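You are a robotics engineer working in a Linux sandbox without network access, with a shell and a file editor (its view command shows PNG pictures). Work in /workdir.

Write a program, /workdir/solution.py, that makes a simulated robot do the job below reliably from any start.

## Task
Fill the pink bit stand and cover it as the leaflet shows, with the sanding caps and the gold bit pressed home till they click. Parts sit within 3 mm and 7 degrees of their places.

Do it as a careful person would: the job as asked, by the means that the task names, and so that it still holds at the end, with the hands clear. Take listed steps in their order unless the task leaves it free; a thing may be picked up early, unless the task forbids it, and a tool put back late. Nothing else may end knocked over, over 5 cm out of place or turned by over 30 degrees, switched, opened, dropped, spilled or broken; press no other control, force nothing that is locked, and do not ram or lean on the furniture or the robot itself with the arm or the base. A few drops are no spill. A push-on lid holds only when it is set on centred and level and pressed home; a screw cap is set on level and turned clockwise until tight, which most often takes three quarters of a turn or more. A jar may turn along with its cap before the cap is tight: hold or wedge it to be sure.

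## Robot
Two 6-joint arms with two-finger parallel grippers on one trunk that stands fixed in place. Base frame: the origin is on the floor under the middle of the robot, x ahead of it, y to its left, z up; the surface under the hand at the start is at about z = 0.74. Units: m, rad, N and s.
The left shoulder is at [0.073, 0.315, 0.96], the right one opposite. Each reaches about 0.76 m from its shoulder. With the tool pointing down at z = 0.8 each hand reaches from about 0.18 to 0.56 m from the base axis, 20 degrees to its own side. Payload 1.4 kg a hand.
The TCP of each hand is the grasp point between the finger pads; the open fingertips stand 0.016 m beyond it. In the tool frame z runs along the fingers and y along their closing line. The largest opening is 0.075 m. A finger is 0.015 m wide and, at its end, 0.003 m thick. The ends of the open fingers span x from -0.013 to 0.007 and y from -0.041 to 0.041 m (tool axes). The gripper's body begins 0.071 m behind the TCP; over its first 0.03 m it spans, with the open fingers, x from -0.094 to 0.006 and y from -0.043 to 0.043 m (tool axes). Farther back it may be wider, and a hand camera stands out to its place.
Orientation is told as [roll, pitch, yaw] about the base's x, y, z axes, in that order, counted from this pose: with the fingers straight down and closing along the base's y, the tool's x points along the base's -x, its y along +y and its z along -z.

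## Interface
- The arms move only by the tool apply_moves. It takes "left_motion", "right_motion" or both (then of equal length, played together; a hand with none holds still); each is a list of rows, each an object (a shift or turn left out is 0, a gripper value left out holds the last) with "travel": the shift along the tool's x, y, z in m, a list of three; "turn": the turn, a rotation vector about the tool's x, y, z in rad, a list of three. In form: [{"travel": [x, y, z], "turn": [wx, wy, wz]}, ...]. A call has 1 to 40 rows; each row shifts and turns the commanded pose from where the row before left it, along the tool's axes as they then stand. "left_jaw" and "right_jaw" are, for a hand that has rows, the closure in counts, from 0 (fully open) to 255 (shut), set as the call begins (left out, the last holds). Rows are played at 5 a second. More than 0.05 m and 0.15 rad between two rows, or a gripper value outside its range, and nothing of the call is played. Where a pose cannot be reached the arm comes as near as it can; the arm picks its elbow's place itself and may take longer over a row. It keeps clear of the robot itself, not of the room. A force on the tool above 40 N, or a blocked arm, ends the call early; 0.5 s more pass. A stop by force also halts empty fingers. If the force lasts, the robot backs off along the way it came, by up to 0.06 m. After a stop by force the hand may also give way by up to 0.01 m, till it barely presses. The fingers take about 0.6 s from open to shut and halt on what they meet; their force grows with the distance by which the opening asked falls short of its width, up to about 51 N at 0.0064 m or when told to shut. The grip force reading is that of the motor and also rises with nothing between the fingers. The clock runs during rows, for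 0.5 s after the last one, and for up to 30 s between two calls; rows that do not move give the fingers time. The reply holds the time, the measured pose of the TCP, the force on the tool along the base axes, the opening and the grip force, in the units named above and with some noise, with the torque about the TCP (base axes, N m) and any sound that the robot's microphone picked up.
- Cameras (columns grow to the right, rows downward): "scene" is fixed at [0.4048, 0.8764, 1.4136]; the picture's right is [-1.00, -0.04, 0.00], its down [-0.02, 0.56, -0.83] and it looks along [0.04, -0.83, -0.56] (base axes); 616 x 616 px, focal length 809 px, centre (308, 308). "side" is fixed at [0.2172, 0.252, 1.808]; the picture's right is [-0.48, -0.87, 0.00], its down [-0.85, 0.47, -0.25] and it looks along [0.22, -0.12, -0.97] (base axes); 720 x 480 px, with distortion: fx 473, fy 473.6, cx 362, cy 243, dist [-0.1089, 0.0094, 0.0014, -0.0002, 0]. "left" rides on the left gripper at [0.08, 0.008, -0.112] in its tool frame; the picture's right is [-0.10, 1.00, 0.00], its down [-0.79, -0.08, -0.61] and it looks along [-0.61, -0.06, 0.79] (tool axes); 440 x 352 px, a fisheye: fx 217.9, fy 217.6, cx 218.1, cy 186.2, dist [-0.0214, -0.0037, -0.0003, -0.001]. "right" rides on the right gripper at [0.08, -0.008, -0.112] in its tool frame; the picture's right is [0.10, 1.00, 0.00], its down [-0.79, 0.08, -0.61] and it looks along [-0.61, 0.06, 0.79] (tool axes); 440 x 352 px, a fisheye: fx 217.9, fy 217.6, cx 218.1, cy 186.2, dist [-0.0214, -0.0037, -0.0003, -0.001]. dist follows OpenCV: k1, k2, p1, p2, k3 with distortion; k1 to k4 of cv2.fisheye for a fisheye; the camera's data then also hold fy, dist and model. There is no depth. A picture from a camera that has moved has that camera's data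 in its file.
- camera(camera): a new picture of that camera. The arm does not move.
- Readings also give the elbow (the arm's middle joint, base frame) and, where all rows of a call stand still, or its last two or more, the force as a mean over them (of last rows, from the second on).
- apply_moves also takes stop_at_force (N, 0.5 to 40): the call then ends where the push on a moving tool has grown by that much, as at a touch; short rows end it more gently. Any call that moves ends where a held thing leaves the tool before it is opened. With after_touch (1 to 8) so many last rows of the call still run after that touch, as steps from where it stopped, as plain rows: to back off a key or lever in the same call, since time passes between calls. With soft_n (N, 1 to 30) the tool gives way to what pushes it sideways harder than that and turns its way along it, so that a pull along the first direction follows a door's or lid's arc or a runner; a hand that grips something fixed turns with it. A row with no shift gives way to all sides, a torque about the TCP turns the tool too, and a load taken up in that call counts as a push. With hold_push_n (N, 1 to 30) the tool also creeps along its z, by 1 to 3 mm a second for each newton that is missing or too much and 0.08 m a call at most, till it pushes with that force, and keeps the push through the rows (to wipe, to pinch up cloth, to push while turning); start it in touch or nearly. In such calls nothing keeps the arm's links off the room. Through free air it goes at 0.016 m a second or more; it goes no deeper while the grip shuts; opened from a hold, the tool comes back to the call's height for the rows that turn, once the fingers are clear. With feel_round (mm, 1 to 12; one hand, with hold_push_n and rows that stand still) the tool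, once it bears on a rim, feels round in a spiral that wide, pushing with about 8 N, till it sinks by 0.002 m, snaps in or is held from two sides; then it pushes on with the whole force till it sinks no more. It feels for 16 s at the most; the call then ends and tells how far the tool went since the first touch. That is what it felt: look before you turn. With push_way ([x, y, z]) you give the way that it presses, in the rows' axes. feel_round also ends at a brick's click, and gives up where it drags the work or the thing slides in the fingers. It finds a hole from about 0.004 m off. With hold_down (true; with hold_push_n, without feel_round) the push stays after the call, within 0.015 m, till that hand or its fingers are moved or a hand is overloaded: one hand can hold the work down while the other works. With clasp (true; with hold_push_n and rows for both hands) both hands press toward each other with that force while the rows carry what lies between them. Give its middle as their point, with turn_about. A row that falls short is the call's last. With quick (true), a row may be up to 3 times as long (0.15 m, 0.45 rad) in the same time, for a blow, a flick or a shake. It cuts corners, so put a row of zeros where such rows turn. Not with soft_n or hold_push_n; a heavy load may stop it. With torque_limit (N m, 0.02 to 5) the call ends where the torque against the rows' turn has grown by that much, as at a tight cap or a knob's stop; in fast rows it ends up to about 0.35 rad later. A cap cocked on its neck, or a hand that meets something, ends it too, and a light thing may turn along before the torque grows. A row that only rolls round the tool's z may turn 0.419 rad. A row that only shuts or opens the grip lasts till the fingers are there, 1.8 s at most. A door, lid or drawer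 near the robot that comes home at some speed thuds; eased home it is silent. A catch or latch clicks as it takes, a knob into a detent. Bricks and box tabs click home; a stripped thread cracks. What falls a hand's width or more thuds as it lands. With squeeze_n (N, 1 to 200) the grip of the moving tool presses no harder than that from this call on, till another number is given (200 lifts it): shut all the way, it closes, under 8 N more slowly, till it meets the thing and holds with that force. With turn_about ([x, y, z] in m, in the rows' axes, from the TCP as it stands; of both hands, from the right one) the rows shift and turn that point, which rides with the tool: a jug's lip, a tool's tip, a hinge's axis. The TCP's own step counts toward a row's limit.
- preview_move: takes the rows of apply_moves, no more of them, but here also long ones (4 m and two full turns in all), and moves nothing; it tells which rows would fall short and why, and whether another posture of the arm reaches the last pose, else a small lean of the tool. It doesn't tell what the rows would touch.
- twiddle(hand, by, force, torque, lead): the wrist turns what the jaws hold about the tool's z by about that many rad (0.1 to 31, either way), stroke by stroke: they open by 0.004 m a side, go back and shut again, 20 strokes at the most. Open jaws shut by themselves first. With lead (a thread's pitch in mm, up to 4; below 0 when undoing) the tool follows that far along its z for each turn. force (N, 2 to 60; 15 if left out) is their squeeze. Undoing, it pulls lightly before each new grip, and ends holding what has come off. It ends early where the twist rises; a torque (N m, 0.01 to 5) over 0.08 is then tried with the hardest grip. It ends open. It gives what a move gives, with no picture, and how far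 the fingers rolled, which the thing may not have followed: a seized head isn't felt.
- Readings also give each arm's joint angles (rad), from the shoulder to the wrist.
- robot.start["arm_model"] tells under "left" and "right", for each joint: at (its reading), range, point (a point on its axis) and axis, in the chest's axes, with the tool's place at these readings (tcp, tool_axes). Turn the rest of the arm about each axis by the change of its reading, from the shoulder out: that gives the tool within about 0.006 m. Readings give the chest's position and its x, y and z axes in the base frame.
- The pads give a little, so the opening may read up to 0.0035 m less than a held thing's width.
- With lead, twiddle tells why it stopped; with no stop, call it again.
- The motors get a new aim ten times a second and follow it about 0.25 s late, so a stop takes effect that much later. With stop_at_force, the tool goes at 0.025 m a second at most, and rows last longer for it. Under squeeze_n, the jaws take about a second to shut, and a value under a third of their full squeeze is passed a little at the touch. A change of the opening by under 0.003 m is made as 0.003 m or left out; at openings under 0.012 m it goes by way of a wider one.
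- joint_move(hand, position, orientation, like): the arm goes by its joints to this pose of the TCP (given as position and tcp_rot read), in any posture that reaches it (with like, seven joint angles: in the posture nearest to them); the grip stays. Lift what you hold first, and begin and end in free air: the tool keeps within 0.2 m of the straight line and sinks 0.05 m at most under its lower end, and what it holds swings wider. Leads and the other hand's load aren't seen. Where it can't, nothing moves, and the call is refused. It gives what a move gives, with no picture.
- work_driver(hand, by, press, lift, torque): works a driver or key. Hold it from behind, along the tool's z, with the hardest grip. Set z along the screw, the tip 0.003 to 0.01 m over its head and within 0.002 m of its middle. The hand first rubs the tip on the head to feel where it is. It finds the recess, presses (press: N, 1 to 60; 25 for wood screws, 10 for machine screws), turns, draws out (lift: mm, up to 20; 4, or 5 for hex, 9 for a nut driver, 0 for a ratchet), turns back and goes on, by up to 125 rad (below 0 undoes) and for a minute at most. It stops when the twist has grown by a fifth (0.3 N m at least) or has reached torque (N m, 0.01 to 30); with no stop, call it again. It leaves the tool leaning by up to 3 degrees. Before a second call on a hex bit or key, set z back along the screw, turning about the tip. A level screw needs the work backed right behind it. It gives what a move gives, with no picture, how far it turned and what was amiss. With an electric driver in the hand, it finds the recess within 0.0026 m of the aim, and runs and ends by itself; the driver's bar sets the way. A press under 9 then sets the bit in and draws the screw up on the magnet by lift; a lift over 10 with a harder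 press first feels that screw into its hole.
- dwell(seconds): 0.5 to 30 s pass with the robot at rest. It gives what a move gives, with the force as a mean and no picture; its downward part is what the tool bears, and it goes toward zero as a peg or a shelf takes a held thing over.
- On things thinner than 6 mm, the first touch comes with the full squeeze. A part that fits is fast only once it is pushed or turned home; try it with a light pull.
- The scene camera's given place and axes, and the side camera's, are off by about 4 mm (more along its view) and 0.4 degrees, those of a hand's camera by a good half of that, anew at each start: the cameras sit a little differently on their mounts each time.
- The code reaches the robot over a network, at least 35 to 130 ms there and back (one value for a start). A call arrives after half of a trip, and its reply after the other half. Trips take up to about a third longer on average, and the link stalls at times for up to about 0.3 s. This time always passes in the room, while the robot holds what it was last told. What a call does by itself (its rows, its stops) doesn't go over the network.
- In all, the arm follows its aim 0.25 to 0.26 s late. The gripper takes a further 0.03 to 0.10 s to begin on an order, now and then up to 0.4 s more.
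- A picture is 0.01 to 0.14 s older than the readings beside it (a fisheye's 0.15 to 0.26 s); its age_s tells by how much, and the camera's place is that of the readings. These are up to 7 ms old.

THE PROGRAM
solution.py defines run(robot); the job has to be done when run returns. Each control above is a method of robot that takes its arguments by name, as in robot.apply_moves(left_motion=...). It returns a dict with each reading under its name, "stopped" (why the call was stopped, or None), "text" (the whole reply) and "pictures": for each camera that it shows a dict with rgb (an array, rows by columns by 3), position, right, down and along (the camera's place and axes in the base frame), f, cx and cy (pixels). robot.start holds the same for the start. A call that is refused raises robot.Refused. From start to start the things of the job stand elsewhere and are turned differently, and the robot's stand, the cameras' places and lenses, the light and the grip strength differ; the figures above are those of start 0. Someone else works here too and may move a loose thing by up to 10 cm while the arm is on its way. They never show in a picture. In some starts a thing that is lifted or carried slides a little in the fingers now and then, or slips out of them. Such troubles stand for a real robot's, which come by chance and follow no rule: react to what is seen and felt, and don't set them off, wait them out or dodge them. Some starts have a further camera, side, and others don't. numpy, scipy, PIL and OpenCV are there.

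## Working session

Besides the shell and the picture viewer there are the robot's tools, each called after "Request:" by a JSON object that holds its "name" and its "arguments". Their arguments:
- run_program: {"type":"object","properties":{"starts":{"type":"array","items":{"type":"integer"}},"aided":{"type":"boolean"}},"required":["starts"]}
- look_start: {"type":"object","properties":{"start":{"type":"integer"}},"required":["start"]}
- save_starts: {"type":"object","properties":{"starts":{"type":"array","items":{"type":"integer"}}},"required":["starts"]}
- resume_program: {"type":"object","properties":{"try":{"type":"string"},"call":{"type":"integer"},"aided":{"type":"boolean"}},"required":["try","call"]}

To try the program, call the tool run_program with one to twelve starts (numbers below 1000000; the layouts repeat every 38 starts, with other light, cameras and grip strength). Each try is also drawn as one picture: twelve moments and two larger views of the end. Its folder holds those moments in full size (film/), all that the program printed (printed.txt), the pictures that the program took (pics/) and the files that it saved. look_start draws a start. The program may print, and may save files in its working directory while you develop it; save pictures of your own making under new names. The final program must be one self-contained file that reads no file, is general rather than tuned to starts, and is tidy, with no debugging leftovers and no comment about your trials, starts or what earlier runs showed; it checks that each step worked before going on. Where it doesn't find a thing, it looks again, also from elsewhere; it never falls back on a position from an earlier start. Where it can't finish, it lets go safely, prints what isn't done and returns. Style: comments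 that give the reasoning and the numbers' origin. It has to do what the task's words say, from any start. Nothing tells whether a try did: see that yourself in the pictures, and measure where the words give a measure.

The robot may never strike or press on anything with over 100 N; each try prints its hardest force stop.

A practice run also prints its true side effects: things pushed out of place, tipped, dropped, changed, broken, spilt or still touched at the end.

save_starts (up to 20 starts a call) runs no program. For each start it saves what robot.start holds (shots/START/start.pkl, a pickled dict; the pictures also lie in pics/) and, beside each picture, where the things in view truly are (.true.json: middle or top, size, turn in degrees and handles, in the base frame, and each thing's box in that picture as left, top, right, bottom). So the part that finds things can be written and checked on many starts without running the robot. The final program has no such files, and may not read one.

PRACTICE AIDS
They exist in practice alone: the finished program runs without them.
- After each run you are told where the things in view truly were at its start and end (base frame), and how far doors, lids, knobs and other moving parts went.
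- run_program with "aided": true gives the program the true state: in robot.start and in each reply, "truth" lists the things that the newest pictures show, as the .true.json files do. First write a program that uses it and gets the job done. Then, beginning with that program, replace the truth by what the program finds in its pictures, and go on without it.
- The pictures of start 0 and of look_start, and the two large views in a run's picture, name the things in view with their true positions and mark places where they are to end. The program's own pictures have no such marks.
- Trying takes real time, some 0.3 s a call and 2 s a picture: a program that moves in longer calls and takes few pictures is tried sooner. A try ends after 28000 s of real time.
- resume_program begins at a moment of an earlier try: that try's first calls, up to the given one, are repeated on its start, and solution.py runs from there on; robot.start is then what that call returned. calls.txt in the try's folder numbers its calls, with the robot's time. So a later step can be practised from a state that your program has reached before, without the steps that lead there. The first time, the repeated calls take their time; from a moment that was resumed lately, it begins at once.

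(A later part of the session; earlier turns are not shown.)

```bash
cd /workdir && cat src/e_room.py src/f_rig.py
```

```text
from d_track import *


# ---------------------------------------------------------------- keeping clear

def tool_axes(azimuth, tilt, roll=0.0):
    """Tool orientations: pointing down, then swung by tilt toward the azimuth with the camera's side
    low (a negative tilt leans back, with the fingers' flare low), then rolled out of that plane."""
    azimuth, tilt, roll = np.broadcast_arrays(azimuth, tilt, roll)
    return spin(2, azimuth) @ spin(0, roll) @ spin(1, -tilt) @ frame(DOWN_POSE)


def placed(turns, points, origin=(0, 0, 0)):
    """Poses with these orientations whose point origin (tool frame) lies at the points."""
    M = np.array(turns)
    M[..., :3, 3] = points - M[..., :3, :3] @ np.asarray(origin, float)
    return M


def inverse_all(poses):
    M = np.zeros_like(poses)
    M[..., :3, :3], M[..., 3, 3] = np.swapaxes(poses[..., :3, :3], -1, -2), 1
    M[..., :3, 3] = -(poses[..., None, :3, 3] @ poses[..., :3, :3])[..., 0, :]
    return M


def carry_all(poses, points):
    return points @ np.swapaxes(poses[..., :3, :3], -1, -2) + poses[..., None, :3, 3]


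def bearing(hand, point):
    """Azimuth of a point from a hand's shoulder."""
    d = point - SHOULDER[hand]
    return np.arctan2(d[1], d[0])


def box_balls(box, step=6 * MM):
    """Points along a box's upper edges, which a flat side of the hand may meet between its own points."""
    (x0, y0, _), (x1, y1, z) = box.low, box.high
    p = [(x, y, z) for x in np.arange(x0, x1, step) for y in (y0, y1)]
    p += [(x, y, z) for y in np.arange(y0, y1, step) for x in (x0, x1)]
    return np.c_[carry(box.M, p), np.zeros(len(p))]


class Room:
    """Obstacles above the table: boxes, and balls as rows of x, y, z and radius."""

    def __init__(self, boxes=(), balls=()):
        self.boxes = list(boxes)
        self.balls = np.concatenate([np.zeros((0, 4)), *balls])

    def near(self, point, reach):
        return Room([box for box in self.boxes if box.distance(point) < reach],
                    [self.balls[norm(self.balls[:, :3] - point) < reach]])

    def distance(self, points):
        d = np.full(points.shape[:-1], 1.0)
        for box in self.boxes:
            d = np.minimum(d, box.distance(points))
        if len(self.balls):
            d = np.minimum(d, (norm(points[..., None, :] - self.balls[:, :3]) - self.balls[:, 3]).min(-1))
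        return d

    def clearance(self, poses, opening, enough=0.03):
        """Least distance of a hand in each pose from the obstacles, counted up to enough."""
        least, opening = np.full(len(poses), enough), np.broadcast_to(opening, len(poses))
        if self.boxes:
            points = carry_all(poses, hand_points(opening))
            tops = [box.corners()[:, 2].max() + enough for box in self.boxes]
            pose, k = np.nonzero(points[..., 2] < max(tops))
            points = points[pose, k]
            for box, top in zip(self.boxes, tops):
                low = points[:, 2] < top
                np.minimum.at(least, pose[low], box.distance(points[low]))
        # Most balls are plainly beyond the fingertips or beside the fingers.
        p = self.balls[:, :3] @ poses[:, :3, :3] - poses[:, None, :3, 3] @ poses[:, :3, :3]
        reach, back = enough + self.balls[:, 3], TIP - p[..., 2]
        pose, k = np.nonzero((back > -reach) & (np.abs(p[..., 1]) < opening[:, None] / 2 + 0.6 * back + 2 * reach))
        np.minimum.at(least, pose, hand_distance(p[pose, k], opening[pose]) - self.balls[k, 3])
        return least


def height_of_hand(poses, opening):
    """Height of a hand's lowest point over the table."""
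    up = poses[:, 2, :3]
    return (up @ SHUT_HAND.T + (up * np.reshape(opening, (-1, 1))) @ HAND_SPREAD.T).min(1) + poses[:, 2, 3] - TABLE


def arm_balls(arm, q):
    """Balls that enclose an arm from its elbow to the fingertips, for many postures."""
    frames = arm.chain(q, arm.true_links)
    elbow, wrist, yaw = (frames[i][..., :3, 3] for i in (2, 3, 4))
    links = np.stack([elbow + t * (wrist - elbow) for t in (0, 0.25, 0.5, 0.75, 1)] + [yaw], -2)
    centres = np.concatenate([links, carry_all(frames[-1], HAND_BALLS[:, :3])], -2)
    radii = np.r_[[0.055] * 6, HAND_BALLS[:, 3]]
    return np.concatenate([centres, np.broadcast_to(radii[:, None], centres.shape[:-1] + (1,))], -1)


def ball_gap(a, b):
    return (norm(a[..., :, None, :3] - b[..., None, :, :3]) - a[..., :, None, 3] - b[..., None, :, 3]).min((-1, -2))
from e_room import *


# ---------------------------------------------------------------- moving and looking

class Setback(Exception):
    """A step did not work; the job takes stock and tries again."""


def attempt(action, *args):
    """Do something; returns whether it worked."""
    try:
        action(*args)
        return True
    except Setback as setback:
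        print("Setback:", setback)
        DEV.log("!!!!! SETBACK", setback)  #DEV
        return False


def persist(action, *args):
    return any(attempt(action, *args) for _ in range(3))


NO_LOAD = np.zeros((0, 4))
# Out at the side, where a hand is in nobody's way.
PARKED = {hand: placed(tool_axes(side * 10 * DEG, 20 * DEG), np.array([0.27, side * 0.45, 0.96]))
          for hand, side in (("left", 1), ("right", -1))}
TRAVEL_ROOM = 0.02                 # the tool cuts corners by about this much at full speed


def hand_clouds(pose, opening):
    """A hand as convex pieces: each finger in two (its flare is hollow), then the boxes."""
    points = hand_points(opening)
    fingers, boxes = points[:-27 * len(HAND_BOXES)], points[-27 * len(HAND_BOXES):]
    pieces = [fingers[(side * fingers[:, 1] > 0) & part]
              for side in (-1, 1) for part in (fingers[:, 2] > -0.034, fingers[:, 2] < -0.03)]
    return [carry(pose, p) for p in pieces + np.split(boxes, len(HAND_BOXES))]


def ball_cloud(balls):
    corners = unit(np.array(np.meshgrid(*[(-1, 0, 1)] * 3)).reshape(3, -1).T)
    return (balls[:, None, :3] + balls[:, None, 3:] * corners).reshape(-1, 3)


def within_reach(path):
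    """The first part of a path, up to where a joint nears its limit."""
    return path[:max(np.cumprod(leeway(path) > 0.02).sum(), 1)]


class Rig:
    """Both arms. Poses are true ones, in the world's frame; only the rows go by the motors' readings."""

    def __init__(self, robot):
        self.robot, self.reply = robot, robot.start
        self.tracker = Tracker()
        self.arms = self.tracker.arms
        self.aim = {hand: reading_pose(self.reply, hand) for hand in HANDS}     # what is commanded
        self.q = {hand: self.arms[hand].read_angles(self.aim[hand]) for hand in HANDS}
        self.gain = {hand: np.ones(3) for hand in HANDS}
        self.clicks = 0                    # how many have been heard
        for hand in HANDS:
            self.arms[hand].mount = inverse(self.aim[hand]) @ View(hand, robot.start["pictures"][hand]).told
        self.tracker.apply(0)

    def pose(self, hand):
        return self.arms[hand].pose(self.q[hand])

    def opening(self, hand):
        return max(round(self.reply[hand + "_opening"], 4), 1e-4)

    def play(self, hand, postures, hold=1, jaw=None, **options):
        """Command the postures, one to a row, and stay at the last one for some more rows."""
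        poses = [self.arms[hand].read_pose(np.clip(q, LOW_LIMIT, HIGH_LIMIT)) for q in postures]
        poses += (poses or [self.aim[hand]])[-1:] * hold
        if jaw is not None:
            options[hand + "_jaw"] = int(round(255 * (1 - min(jaw / WIDE_OPEN, 1))))
        for first in range(0, len(poses), 40):
            chain = [self.aim[hand]] + poses[first:first + 40]
            steps = [twist(inverse(a) @ b) for a, b in zip(chain, chain[1:])]
            rows = [{"travel": s[:3].tolist(), "turn": s[3:].tolist()} for s in steps]
            try:
                self.reply = self.robot.apply_moves(**{hand + "_motion": rows}, **options)
            except self.robot.Refused as refusal:
                raise Setback(f"a move was refused: {refusal}")
            self.aim[hand] = chain[-1]
            self.clicks += sum(line.startswith("heard") and ("snap" in line or "click" in line)
                               for line in self.reply["text"].splitlines())
            for h in HANDS:
                q = self.arms[h].read_angles(reading_pose(self.reply, h))
                self.tracker.joints_turned(h, q - self.q[h])
                self.q[h] = q
            trouble = self.reply["stopped"] or ("out of reach" in self.reply["text"] and "out of reach")
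            if trouble:                      # the robot then goes on from where it is
                self.aim[hand] = reading_pose(self.reply, hand)
                if len(postures) or self.reply["stopped"]:
                    raise Setback(f"the {hand} arm stopped: {trouble}")

    def push(self, hand):
        """The upward force on the tool; the joints' friction is in it."""
        return self.reply[hand + "_contact_force"][2]

    def jaws(self, hand, opening, **options):
        self.play(hand, [], hold=3, jaw=opening, **options)

    def follow(self, hand, path, pace=0.04, **options):
        """Play a finely drawn path, slowly at both ends. What the command is ahead of the arm (its
        sag and friction) is kept, so that the tool does not jump at the start."""
        arm = self.arms[hand]
        path = path + arm.read_angles(self.aim[hand]) - self.q[hand]
        poses = arm.read_pose(path)
        # A row may hold 0.05 m and 0.15 rad, so a radian counts as a third of a metre.
        way = np.cumsum([0] + [max(d, a / 3) for d, a in map(gap, poses, poses[1:])])
        marks = [0]
        while marks[-1] < way[-1] or len(marks) < 2:
            marks.append(marks[-1] + min(pace, 0.01 + 0.8 * marks[-1], 0.005 + 0.6 * (way[-1] - marks[-1])))
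        self.play(hand, np.stack([np.interp(marks[1:], way, joint) for joint in path.T], 1), **options)

    def straight(self, hand, start, goal):
        """Postures along the straight line between two poses."""
        d, a = gap(start, goal)
        steps = np.linspace(0, 1, int(max(d / 0.01, a / 0.05)) + 2)
        return self.arms[hand].angles(np.array([blend(start, goal, t) for t in steps]))

    def move(self, hand, step, pace=0.02, **options):
        """Shift the tool in a straight line. It keeps the orientation that the soft wrist gives it."""
        path = self.straight(hand, self.pose(hand), shifted(self.pose(hand), step))
        if leeway(path).min() < 0:
            raise Setback("a straight move is out of reach")
        self.follow(hand, path, pace, **options)

    def bring(self, hand, origin, goal, pace=0.02):
        """Take a point of the tool straight to a place."""
        self.move(hand, goal - carry(self.pose(hand), origin), pace)

    def rise(self, hand, height):
        """Go straight up, as far as the arm can."""
        path = self.straight(hand, self.pose(hand), shifted(self.pose(hand), UP * height))
        self.follow(hand, within_reach(path), 0.02)

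    def settle(self, hand, origin, goal, within=0.7 * MM, tries=4):
        """Correct until a point of the tool is at the goal; returns what is still missing. Friction
        leaves some 0.6 mm at random after each move, so a full correction would only chase that."""
        for left in range(tries, -1, -1):
            miss = goal - carry(self.pose(hand), origin)
            if norm(miss) < within or not left:
                return miss
            step = 0.8 * miss * min(1, 0.012 / norm(miss))
            self.play(hand, [self.arms[hand].read_angles(shifted(self.aim[hand], step))], hold=0)

    def align(self, hand, goal, origin):
        """Go to a pose nearby, correcting the tool's turn as well as the place of a point of it."""
        for _ in range(4):
            self.follow(hand, self.straight(hand, self.pose(hand), goal), 0.015, hold=0)
            if gap(self.pose(hand), goal)[1] < 0.25 * DEG:
                break
        self.settle(hand, origin, carry(goal, origin), 0.5 * MM)

    def room_for(self, hand, postures, room, opening, load=NO_LOAD):
        """Least distance of the hand and its load (balls in the tool's frame) from anything."""
        poses = self.arms[hand].pose(postures)
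        other = arm_balls(self.arms[OTHER[hand]], self.q[OTHER[hand]])
        least = [room.clearance(poses, opening), height_of_hand(poses, opening),
                 ball_gap(arm_balls(self.arms[hand], postures), other)]
        if len(load):
            centres = carry_all(poses, load[:, :3])
            least.append((np.minimum(room.distance(centres), centres[..., 2] - TABLE) - load[:, 3]).min(1))
        return np.min(least, 0)

    def travel(self, hand, goal, room, load=NO_LOAD, jaw=None):
        """Go to a pose by the joints: directly if that is clear, else over the top or by the side."""
        arm, start = self.arms[hand], self.pose(hand)
        opening = round(max(self.opening(hand), jaw or 0), 3)
        routes = []
        for via in ([], [arm.angles(PARKED[hand])]):
            for lift in (0, 0.03, 0.06, 0.1, 0.15):
                up, down = (within_reach(self.straight(hand, M, shifted(M, UP * np.clip(0.98 - M[2, 3], 0, lift))))
                            for M in (start, goal))
                corners = [up[-1], *via, down[-1]]
                legs = [np.linspace(a, b, int(np.abs(b - a).max() / 0.04) + 2) for a, b in zip(corners, corners[1:])]
                path = np.concatenate([up, *legs, down[::-1]])
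                clear = self.room_for(hand, path, room, opening, load)
                way = np.r_[0, np.cumsum(norm(np.diff(arm.pose(path)[:, :3, 3], axis=0)))]
                wanted = np.minimum(np.minimum(clear[0] + way / 4, clear[-1] + (way[-1] - way) / 4), TRAVEL_ROOM)
                routes.append(((clear - wanted).min() - 0.02 * len(via), path))
                if (clear - wanted).min() > -2 * MM:
                    return self.follow(hand, path, jaw=jaw, hold=2)
        short, path = max(routes, key=lambda route: route[0])
        if short < -0.8 * TRAVEL_ROOM:
            raise Setback("no clear way for the " + hand + " hand")
        self.follow(hand, path, pace=0.02, jaw=jaw, hold=2)

    def viewpoints(self, hand, target, room, distances):
        """Clear poses from which a hand's camera sees a point above its fingers: (poses, sight lines)."""
        arm = self.arms[hand]
        azimuth, tilt, distance = (a.ravel() for a in np.meshgrid(
            bearing(hand, target) + np.arange(-120, 121, 15) * DEG, np.arange(-35, 61, 12) * DEG, distances))
        # The nearer the point, the higher in the picture it has to be for the fingers to pass over it.
        rise = np.interp(distance, (0.13, 0.2), (36 * DEG, 22 * DEG))
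        sight = np.stack([0 * rise, -np.sin(rise), np.cos(rise)], 1) * distance[:, None] @ arm.true_mount[:3, :3].T
        turns = tool_axes(azimuth, tilt)
        sight = np.einsum("nij,nj->ni", turns[:, :3, :3], sight)
        poses = placed(turns, target - sight, arm.true_mount[:3, 3])
        q = arm.angles(poses)
        good = (leeway(q) > 0.12) & (poses[:, 0, 3] > 0.2)
        good[good] = self.room_for(hand, q[good], room, round(self.opening(hand), 3)) > 0.022
        return poses[good], sight[good]

    def picture(self, hand):
        """A picture of a hand's camera, less its own fingers."""
        view = View(hand, self.robot.camera(camera=hand)["pictures"][hand])
        if self.opening(hand) > WIDE_OPEN - MM:
            self.tracker.see_fingers(view, hand, self.q[hand])
        view.pose = self.tracker.camera(hand, self.q[hand])
        view = view.without(hand_clouds(self.pose(hand), self.opening(hand))[:6], 1)
        self.gain[hand] = view.balance(self.gain[hand])
        return view

    def look(self, hand, marks, covers=()):
        """Take a picture and learn from the landmarks in it. covers are clouds of things that hide them."""
        view, other = self.picture(hand), OTHER[hand]
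        links = arm_balls(self.arms[other], self.q[other])[:6]
        view = view.without(hand_clouds(self.pose(other), self.opening(other)) + [ball_cloud(links)], 4)
        bare = view.without(covers, 2)
        marks = sorted(marks, key=lambda name: -self.tracker.prominence(bare, name))
        view.marks = [name for name in marks if self.tracker.follow(bare, hand, self.q[hand], name)]
        view.pose = self.tracker.camera(hand, self.q[hand])
        return view
```

```bash
cd /workdir && cat src/j_scene.py; sed -n 1,110p src/c_marks.py
```

```text
from i_gauge import *


# ---------------------------------------------------------------- what is where

LANDMARK_BOXES = {"tray": TRAY_BOXES, "stand": STAND_BOXES + [CUP_BOX], "plate": [PLATE_BOX, HOLDER_BOX],
                  "cover": [COVER_BOX, KNOB_BOX]}
LEAFLET = Box((-0.006, -0.228, -0.1), (0.3, 0.228, 0.31), None, frame(rot(EY * 32 * DEG)))
# The robot keeps its hands off its own plinth and shoulders; this is that reach, plus 15 mm.
OWN_BODY = [Box((-1, -0.46, 0), (0.195, 0.46, 0.885)), Box((-1, -0.38, 0), (0.12, 0.38, 1.3))]
# Until a thing is found, the hands keep out of all the room in which it may be.
UNSEEN = {"tray": Box((0.3, -0.1, 0), (0.8, 0.6, 0.80)), "stand": Box((0.3, -0.4, 0), (0.8, 0.3, 0.80)),
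          "plate": Box((0.45, -0.5, 0), (0.8, -0.05, 0.855)), "cover": Box((0.3, -0.55, 0), (0.8, -0.05, 0.83))}
FAR_SIDE = Box((0, -0.7, -0.1), (0.3, 0.7, 0.4), None, flat_frame(0.615, 0, 0) @ LEAFLET.M)
FAIR_FIT = 0.3                     # true parts score some 0.6 to 1, shadows and prints less


def best_pose(part, patches, seed, starts):
    """Fit a part from a wide search and from some likely poses; then try it the other way round."""
    tries = [Fit(part, patches, centre, axis, 1.5 * MM, 0.2) for centre, axis in starts]
    if seed is not None:
        tries.append(Fit(part, patches, seed, UP, 3 * MM, 2))
    best = max(tries, key=lambda fit: fit.score)
    flipped = Fit(part, patches, best.centre, -best.axis, 1.5 * MM, 0.25)
    return max(best, flipped, key=lambda fit: fit.score)


def find_parts(views, boxes, parts, low, high, taken, ghosts):
    """Poses for parts of one colour between two corners, as {part: fit}. taken are balls that other
    parts fill; ghosts are places where the fingers found nothing."""
    colour = parts[0].colour
    seeds = [p.centre for p in parts if p.centre is not None]
    peaks = colour_peaks(views, boxes, colour, low, high, 9 if colour == "mandrel" else len(parts) + 2)
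    for score, peak in peaks:
        if score > 0.3 * peaks[0][0] and all(norm(peak - seed) > 7 * MM for seed in seeds):
            seeds.append(peak)
    places = []
    for seed in seeds:
        patches, fits = Patches(views, seed, colour, boxes, taken), {}
        for part in sorted(parts, key=lambda p: "medium" not in p.name):
            # Standing on end is so narrow a niche that a wide search may pass it by.
            starts = [(seed, UP)] + [(f.centre, f.axis) for f in fits.values()][:1]
            starts += [(p.centre, p.axis) for p in parts if p.centre is seed]
            fits[part] = fit = best_pose(part, patches, seed if part.is_cap or not fits else None, starts)
            fit.merit -= 0.12 * sum(norm(fit.centre - ghost) < 8 * MM for ghost in ghosts)
            if fit.merit < FAIR_FIT - 0.12:
                break
        places.append(fits)
    kept = []
    for fits in sorted(places, key=lambda fits: -max(f.merit for f in fits.values())):
        best = max(fits.values(), key=lambda f: f.merit)
        if best.merit > FAIR_FIT and np.all(norm(taken[:, :3] - best.centre) > taken[:, 3] + 2 * MM):
            kept.append(fits)
            taken = np.r_[taken, [np.r_[best.centre, 6 * MM]]]
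    merit = np.array([[fits[p].merit if p in fits else 0 for fits in kept] for p in parts]).reshape(len(parts), -1)
    merit[merit < FAIR_FIT - 0.05] = 0
    return {parts[i]: kept[j][parts[i]] for i, j in zip(*linear_sum_assignment(-merit)) if merit[i, j] > 0}


def find_collet(views, guess, reach):
    """The handpiece's top, a bright ring round a dark hole: (their contrast, its middle). One view
    tells nothing of the distance, which then stays as guessed."""
    for step, half in ((0.7 * MM, reach), (0.2 * MM, 0.8 * MM)):
        steps = np.arange(-half, half + step / 2, step)
        if len(views) == 1:
            shifts = grid(steps, steps, 0)[..., :2] @ np.array(across(unit(guess - views[0].eye)))
        else:
            shifts = np.stack(np.meshgrid(steps, steps, steps[np.abs(steps) < 3 * MM]), -1)
        cells = guess + shifts.reshape(-1, 1, 3)
        score = np.zeros(len(cells))
        for view in views:
            uv = view.project(cells + np.r_[0.7 * MM * circle(4), 3.7 * MM * circle(12)])
            light = np.log(view.read(uv).mean(-1) + 20)
            score += (np.sort(light[:, 4:])[:, :8].mean(1) - light[:, :4].mean(1)) * view.shows(uv).all(1)
        guess = cells[score.argmax(), 0]
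    return score.max() / max(len(views), 1), guess


CLOSE, WIDE = (0.15, 0.18, 0.22), (0.25, 0.29, 0.33)       # distances to look from
SPOTS = grid([0.3, 0.45, 0.6], np.arange(-0.45, 0.5, 0.18), TABLE + 0.01).reshape(-1, 3)     # views that span the table
USUAL = {"tray": (0.48, 0.2), "stand": (0.47, 0), "plate": (0.54, -0.28), "cover": (0.48, -0.3)}   # where to look first
HAZE = Box((0.33, -0.7, 0), (0.9, 0.7, TABLE + 0.025))     # a hand that only looks stays over whatever may lie there


class Scene:
    """What is known of the things on the table, and the looking that keeps it true."""

    def __init__(self, rig):
        self.rig, self.tracker, self.parts = rig, rig.tracker, make_parts()
        self.seats = {}                    # for each part that is in its place, its frame in the stand's
        self.loads = dict.fromkeys(HANDS, NO_LOAD)
        self.ghosts = []
        self.leaflet = FAR_SIDE
        self.surveyed = None               # where the tray was when all round it was last looked over
        self.marks = ("stand",)            # the landmarks that tell where the stand is

    def boxes(self, *but):
        return [box.at(self.tracker.body(name)) for name in self.tracker.anchor if name not in but
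                for box in LANDMARK_BOXES[name]]

    def balls(self, *but):
        return np.concatenate([NO_LOAD] + [p.balls() for p in self.parts.values()
                                           if p.centre is not None and p not in but])

    def fixed(self, *but):
        boxes = self.boxes(*but)
        unseen = [box for name, box in UNSEEN.items() if name not in self.tracker.anchor or
                  name == "tray" and self.surveyed is None]
        return Room(boxes + unseen + OWN_BODY + [self.leaflet], map(box_balls, boxes))

    def loose(self, *but):
        return Room([], [self.balls(*but)])

    def room(self, *but):
        return Room(self.fixed(*but).boxes, [self.balls(*but)])

    def stow(self, hand):
        if gap(self.rig.pose(hand), PARKED[hand])[0] > 0.04:
            self.rig.travel(hand, PARKED[hand], self.room(), self.loads[hand])

    def look(self, hand, marks=("tray", "stand")):
        covers = [ball_cloud(balls) for p in self.parts.values() if p.centre is not None
                  for balls in np.split(p.balls(), [4] if p.is_bit else [])]       # head and shank apart
        covers += [carry(self.rig.pose(h), ball_cloud(load)) for h, load in self.loads.items() if 0 < len(load) < 20]
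        view = self.rig.look(hand, marks, covers)
        for name, seat in self.seats.items():
            self.parts[name].put(self.tracker.body("stand") @ seat)
        if "plate" in view.marks and self.parts["handpiece"].last is None and "handpiece" not in self.seats:
            self.parts["handpiece"].put(self.tracker.body("plate") @ frame(None, HOLDER))
        DEV.view(view, self)  #DEV
        return view

    def scan(self, target, count, distances=CLOSE, marks=("tray", "stand"), hand=None, steep=52 * DEG, jaw=0.004):
        """Pictures of a point from some clear, near and unlike places."""
        rig = self.rig
        hand = hand or ("left" if target[1] > 0 else "right")
        if not len(self.loads[OTHER[hand]]):
            self.stow(OTHER[hand])
        room = self.room()
        room.boxes.append(HAZE)
        poses, sight = rig.viewpoints(hand, target, room, distances)
        if not len(poses):
            poses, sight = rig.viewpoints(hand, target, room, WIDE)
        if not len(poses):
            return []
        lines = target - sight[:, None] * np.geomspace(0.08, 0.6, 10)[:, None]
        hidden = np.any(self.room("cover").near(target, 0.2).distance(lines) < MM, 1)
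        way, postures = unit(sight), rig.arms[hand].angles(poses)
        worth = (-1.2 * np.log(norm(sight)) - 0.7 * hidden - 0.7 * np.abs(np.arcsin(-way[:, 2]) - steep)
                 + 0.15 * RANDOM.random(len(poses)))
        views, novelty = [], np.ones(len(poses))
        for _ in range(count + 3):
            i = np.argmax(worth + 1.3 * novelty - 0.08 * np.abs(postures - rig.q[hand]).max(1))
            novelty = np.minimum(novelty, angle(way, way[i]))
            if attempt(rig.travel, hand, poses[i], room, NO_LOAD, jaw):
                views.append(self.look(hand, marks))
            if len(views) == count:
                break
        return views

    def spots(self, near):
        return SPOTS[np.argsort(norm(SPOTS[:, :2] - near[:2]))]

    def find_landmark(self, name, hand=None, **options):
        """Two pictures of a landmark from afar, at first where it was or usually is, then anywhere."""
        first = self.tracker.body(name)[:3, 3] if name in self.tracker.anchor else np.r_[USUAL[name], TABLE]
        marks = [m for m in LANDMARKS if m == name or m in ("tray", *self.marks) and m in self.tracker.anchor]
        for spot in [first, first, *self.spots(first)]:
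            views = self.scan(spot, 2, WIDE, marks, hand if spot is first else None, 60 * DEG, **options)
            if any(name in view.marks for view in views):
                return views
        raise Setback("the " + name + " is not to be seen")

    def survey(self):
        """Find everything. The first pictures are taken with open jaws, which place the cameras."""
        for hand in HANDS:
            self.stow(hand)
        views = self.find_landmark("tray", "left", jaw=WIDE_OPEN) + self.find_landmark("stand", "left", jaw=WIDE_OPEN)
        others = [view for name in ("stand", "plate", "cover") for view in self.find_landmark(name, "right", jaw=WIDE_OPEN)]
        edge = find_leaflet(views + others)
        self.leaflet = FAR_SIDE if edge is None else LEAFLET.at(edge)
        self.survey_parts(views)

    def survey_parts(self, views=()):
        """The parts are in the tray or spilt round it."""
        middle = self.tracker.body("tray")[:3, 3] + UP * 0.015
        views = [*views, *self.scan(middle, 6, (0.18, 0.2, 0.23), hand="left")]
        self.update([view for view in views if "tray" in view.marks], middle, 0.19)
        self.surveyed = self.tracker.body("tray")

    def update(self, views, centre, reach, wanted=None):
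        """Take in what some views show within reach of a point. The rings have the bits' colours."""
        views = [view.without([carry(self.tracker.body("stand"), hole + 0.009 * circle(12))
                               for hole in HOLES.values()], 0) for view in views]
        boxes = self.boxes("cover")
        low, high = np.r_[centre[:2] - reach, TABLE + 3 * MM], np.r_[centre[:2] + reach, TABLE + 0.06]
        for colour in COLOURS[BACKGROUNDS:]:
            group = [p for p in self.parts.values() if p.colour == colour and p.name not in self.seats
                     and (p.centre is None or norm((p.centre - centre)[:2]) < reach - 0.01)]
            doubtful = [p for p in group if p.centre is None or p is wanted or not self.unmoved(p, views, boxes)]
            if doubtful:
                found = find_parts(views, boxes, group, low, high, self.balls(*group), self.ghosts)
                for part in group:
                    if part in found:
                        part.centre, part.axis = found[part].centre, found[part].axis
                        part.axis = UP if part.axis[2] > np.cos(14 * DEG) else part.axis
                        part.come_to_rest(boxes)
                        DEV.fit(part, found[part], self)  #DEV
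                    elif part.centre is not None:
                        DEV.log("lost", part.name)  #DEV
                        part.lose(part.centre)

    def unmoved(self, part, views, boxes):
        fit = Fit(part, Patches(views, part.centre, part.colour, boxes, NO_LOAD), part.centre, part.axis, MM, 0.05)
        return fit.visible < 0.4 or fit.merit > FAIR_FIT + 0.1 and norm(fit.centre - part.centre) < 2.5 * MM

    def locate(self, part):
        """Look afresh at a part and its neighbours; search the table if it is not where it was."""
        near = next(p for p in (part.centre, part.last, self.tracker.body("tray")[:3, 3]) if p is not None)
        for spot in [near, near, *self.spots(near)]:
            if part.centre is None:
                self.update(self.scan(spot, 4 if spot is near else 3, (0.2, 0.23, 0.26)), spot, 0.15)
            if part.centre is not None:
                self.update(self.scan(part.centre, 3), part.centre, 0.06, part)
            if not alike(self.surveyed, self.tracker.body("tray")):        # and so has what was in it
                self.survey_parts()
                continue
            if part.centre is not None:
                return
        raise Setback("the " + part.name + " is not to be found")

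    def locate_collet(self, top, reach):
        """The middle of the handpiece's top, from steep views."""
        marks = self.marks if "handpiece" in self.seats else ("tray", "stand", "plate")
        for _ in range(2):
            contrast, found = find_collet(self.scan(top, 3, CLOSE, marks, "right", 75 * DEG), top, reach)
            DEV.log("collet", round(contrast, 2), (found - top) / MM)  #DEV
            if contrast > 0.38:
                return found
        raise Setback("the handpiece's top is not to be seen")

    def recheck(self, part, hand):
        """From over a part, just before the hand goes down: by how much it lies off, as this hand sees it."""
        view = self.look(hand)
        if part.colour not in PALETTE:
            return np.zeros(3)
        patches = Patches([view], part.centre, part.colour, self.boxes("cover"), NO_LOAD)
        if not patches.views:
            return np.zeros(3)
        steps = np.arange(-4, 4.1, 0.4) * MM
        shifts = grid(steps, steps, 0).reshape(-1, 3)
        head, _, visible = patches.judge(part, part.centre + shifts, np.tile(part.axis, (len(shifts), 1)))
        quality = head / (visible + 0.05) + 0.3
        i = np.argmax(quality - (norm(shifts) / (10 * MM)) ** 2)
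        DEV.log("recheck", round(quality[i], 2), round(visible[i] / patches.weight[0], 2), shifts[i] / MM, view.marks)  #DEV
        if visible[i] < 0.6 * patches.weight[0]:
            return np.zeros(3)
        if quality[i] < 0.12:
            raise Setback("the " + part.name + " is no longer where it was")
        return 0.7 * shifts[i] * (quality[i] > FAIR_FIT)

    def seat_error(self, part, seat, views, within):
        """How far a part is from a seat in the stand (its frame there), or None if it is not about."""
        goal = self.tracker.body("stand") @ seat
        centre, boxes = carry(goal, UP * part.middle), self.boxes("cover")
        patches = Patches(views, centre, part.colour, boxes, NO_LOAD)
        fit = max((Fit(part, patches, centre + UP * h, UP, 0.3 * within, 0.06) for h in (0, 5 * MM)), key=lambda f: f.score)
        DEV.log("seat", part.name, round(fit.merit, 2), round(fit.quality, 2), round(fit.visible, 2), (fit.centre - centre) / MM, round(angle(fit.axis, UP) / DEG))  #DEV
        if fit.quality > FAIR_FIT and norm((fit.centre - centre)[:2]) < within and fit.axis[2] > 0.9:
            return fit.centre - centre
from b_arm import *


# ---------------------------------------------------------------- the landmarks
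# Sizes are measured from pictures, in frames under the middle of each block, plate or cover.

STAND_TOP = 20 * MM
STAND_BOXES = [Box((-0.1035, -0.0423, 0), (0.152, 0.0423, 0.0077), "stand"),
               Box((-0.094, -0.0335, 0), (0.094, 0.0335, 0.019), "stand")]       # under its chamfer
STAND_FACE = Box((-0.0929, -0.0324, 0), (0.0929, 0.0324, STAND_TOP))
CUP = np.array([0.125, 0, 0.050])            # middle of the cup's rim
CUP_BOX = Box((0.110, -0.015, 0), (0.140, 0.015, 0.050), "stand")
STAND_COLOUR = np.array([120.0, 88.0, 96.0])
# The leaflet's plan: for each bit its hole (mm), and the radius and colour of the ring round it.
RINGS = {"orange": (-75, 16, 7.6, (180, 96, 58)), "blue": (-45, 16, 7.6, (61, 74, 139)),
         "green": (-15, 16, 7.6, (70, 112, 73)), "yellow": (15, 16, 7.6, (180, 153, 73)),
         "pink": (45, 16, 7.6, (183, 113, 141)), "white": (75, 16, 7.6, (189, 178, 181)),
         "small mandrel": (-60, -16, 6.1, (102, 67, 57)), "medium mandrel": (-30, -16, 7.3, (102, 67, 57)),
         "large mandrel": (0, -16, 8.7, (102, 67, 57)), "purple": (30, -16, 7.6, (86, 53, 107)),
         "red": (60, -16, 7.6, (137, 50, 54))}
HOLES = {name: np.array([x * MM, y * MM, STAND_TOP]) for name, (x, y, _, _) in RINGS.items()}

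TRAY_TOP = 20 * MM
LEDGE = 6 * MM
TRAY_BOXES = [Box((-0.0858, -0.0668, 0), (0.0662, 0.0668, 0.0055), "tray"),
              Box((-0.049, -0.0666, 0), (0.049, 0.0666, 0.0206), "tray")]
TRAY_COLOUR = np.array([68.0, 77.0, 84.0])
TRAY_HOLES = grid(np.arange(-1, 2) * 0.032, np.arange(-1.5, 2) * 0.032, TRAY_TOP).reshape(-1, 3)
HOLE_DEPTH = 14 * MM                       # in both

PLATE_BOX = Box((-0.075, -0.105, 0), (0.075, 0.105, 0.006), "tray")
HOLDER = np.array([0.050, 0.061, 0.006])     # where the handpiece's foot stands on the plate
HOLDER_BOX = Box(HOLDER - (0.015, 0.015, 0), HOLDER + (0.015, 0.015, 0.032), "tray")

COVER_BOX = Box((-0.097, -0.036, 0), (0.097, 0.036, 0.059))
KNOB_BOX = Box((-0.009, -0.009, 0.059), (0.009, 0.009, 0.075))
COVER_RIM = np.array([0.0952, 0.0344, 0.058])      # a corner of the purple upper frame's centre line
PURPLE = unit([-0.1, -0.65, 0.75])         # colour weights that see it against wood, plate and stand
LIGHT = unit(np.ones(3))                   # colour weights that see brightness


def tint(colour, against):
    """Weights that see a colour but give zero for another one in any light or shade."""
    b = unit(against)
    return unit(colour - (colour @ b) * b)


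class Edges:
    """Points on the edges of a thing: place, tangent, outward direction, the colour weights under
    which the picture gets darker on the way out, and the number of the edge that each is on."""

    def __init__(self, point, tangent, outward, weight, group=0):
        self.point = np.reshape(point, (-1, 3))
        self.tangent, self.outward, self.weight = (
            np.broadcast_to(a, self.point.shape) for a in (tangent, outward, weight))
        self.group = np.broadcast_to(group, len(self.point))

    def fields(self):
        return self.point, self.tangent, self.outward, self.weight, self.group

    def only(self, keep):
        return Edges(*(a[keep] for a in self.fields()))

    @staticmethod
    def join(many):
        *fields, _ = (np.concatenate(a) for a in zip(*(e.fields() for e in many)))
        first = np.cumsum([0] + [e.group.max(initial=0) + 1 for e in many])
        return Edges(*fields, np.concatenate([e.group + n for e, n in zip(many, first)]))

    def in_picture(self, view):
        """Pixel positions and outward unit normals."""
        uv = view.project(self.point)
        t = unit(view.project(self.point + MM * self.tangent) - uv)
        n = np.stack([t[:, 1], -t[:, 0]], 1)
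        out = view.project(self.point + MM * self.outward) - uv
        return uv, n * np.where(np.sum(n * out, 1) < 0, -1, 1)[:, None]


def ring_edges(centre, radius, weight, n=14):
    c = circle(n)
    return Edges(centre + radius * c, cross(UP, c), c, weight)


def sides(box, eye, step):
    """For each of a box's four sides: whether it faces the eye, points along its top, its direction
    and its normal."""
    for a, b in ((0, 1), (1, 0)):
        for side, bound in ((-1, box.low), (1, box.high)):
            p = np.tile(box.high, (int((box.high[b] - box.low[b]) / step), 1))
            p[:, a], p[:, b] = bound[a], np.linspace(box.low[b] + 3 * MM, box.high[b] - 3 * MM, len(p))
            yield (eye[a] - bound[a]) * side > 0, p, np.eye(3)[b], side * np.eye(3)[a]


def outline(boxes, eye, weight, step=5 * MM):
    """Edges along which boxes (in their common frame, as is the eye) stand out against the table."""
    edges = Edges.join([Edges(p * (1, 1, not facing), along, out, weight)
                        for box in boxes for facing, p, along, out in sides(box, eye, step)])
    beside = edges.point + 1.5 * MM * edges.outward
    return edges.only(np.all([box.entry(eye, beside) == np.inf for box in boxes], 0))


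def stand_edges(eye):
    """The polished sides mirror the table, so only top edges serve. The weights are those that found
    them most often in some hundred pictures."""
    found = [ring_edges(HOLES[name], r * MM, tint(np.array(c, float), STAND_COLOUR))
             for name, (_, _, r, c) in RINGS.items()]
    found += [Edges(p, along, out, unit([-1, -1, 4] if facing else [0, -1, 1]))
              for facing, p, along, out in sides(STAND_BOXES[0], eye, 6 * MM)]
    found += [Edges(p, along, out, unit([0, 1, 1])) for facing, p, along, out in sides(STAND_FACE, eye, 8 * MM) if facing]
    edges = Edges.join(found)
```

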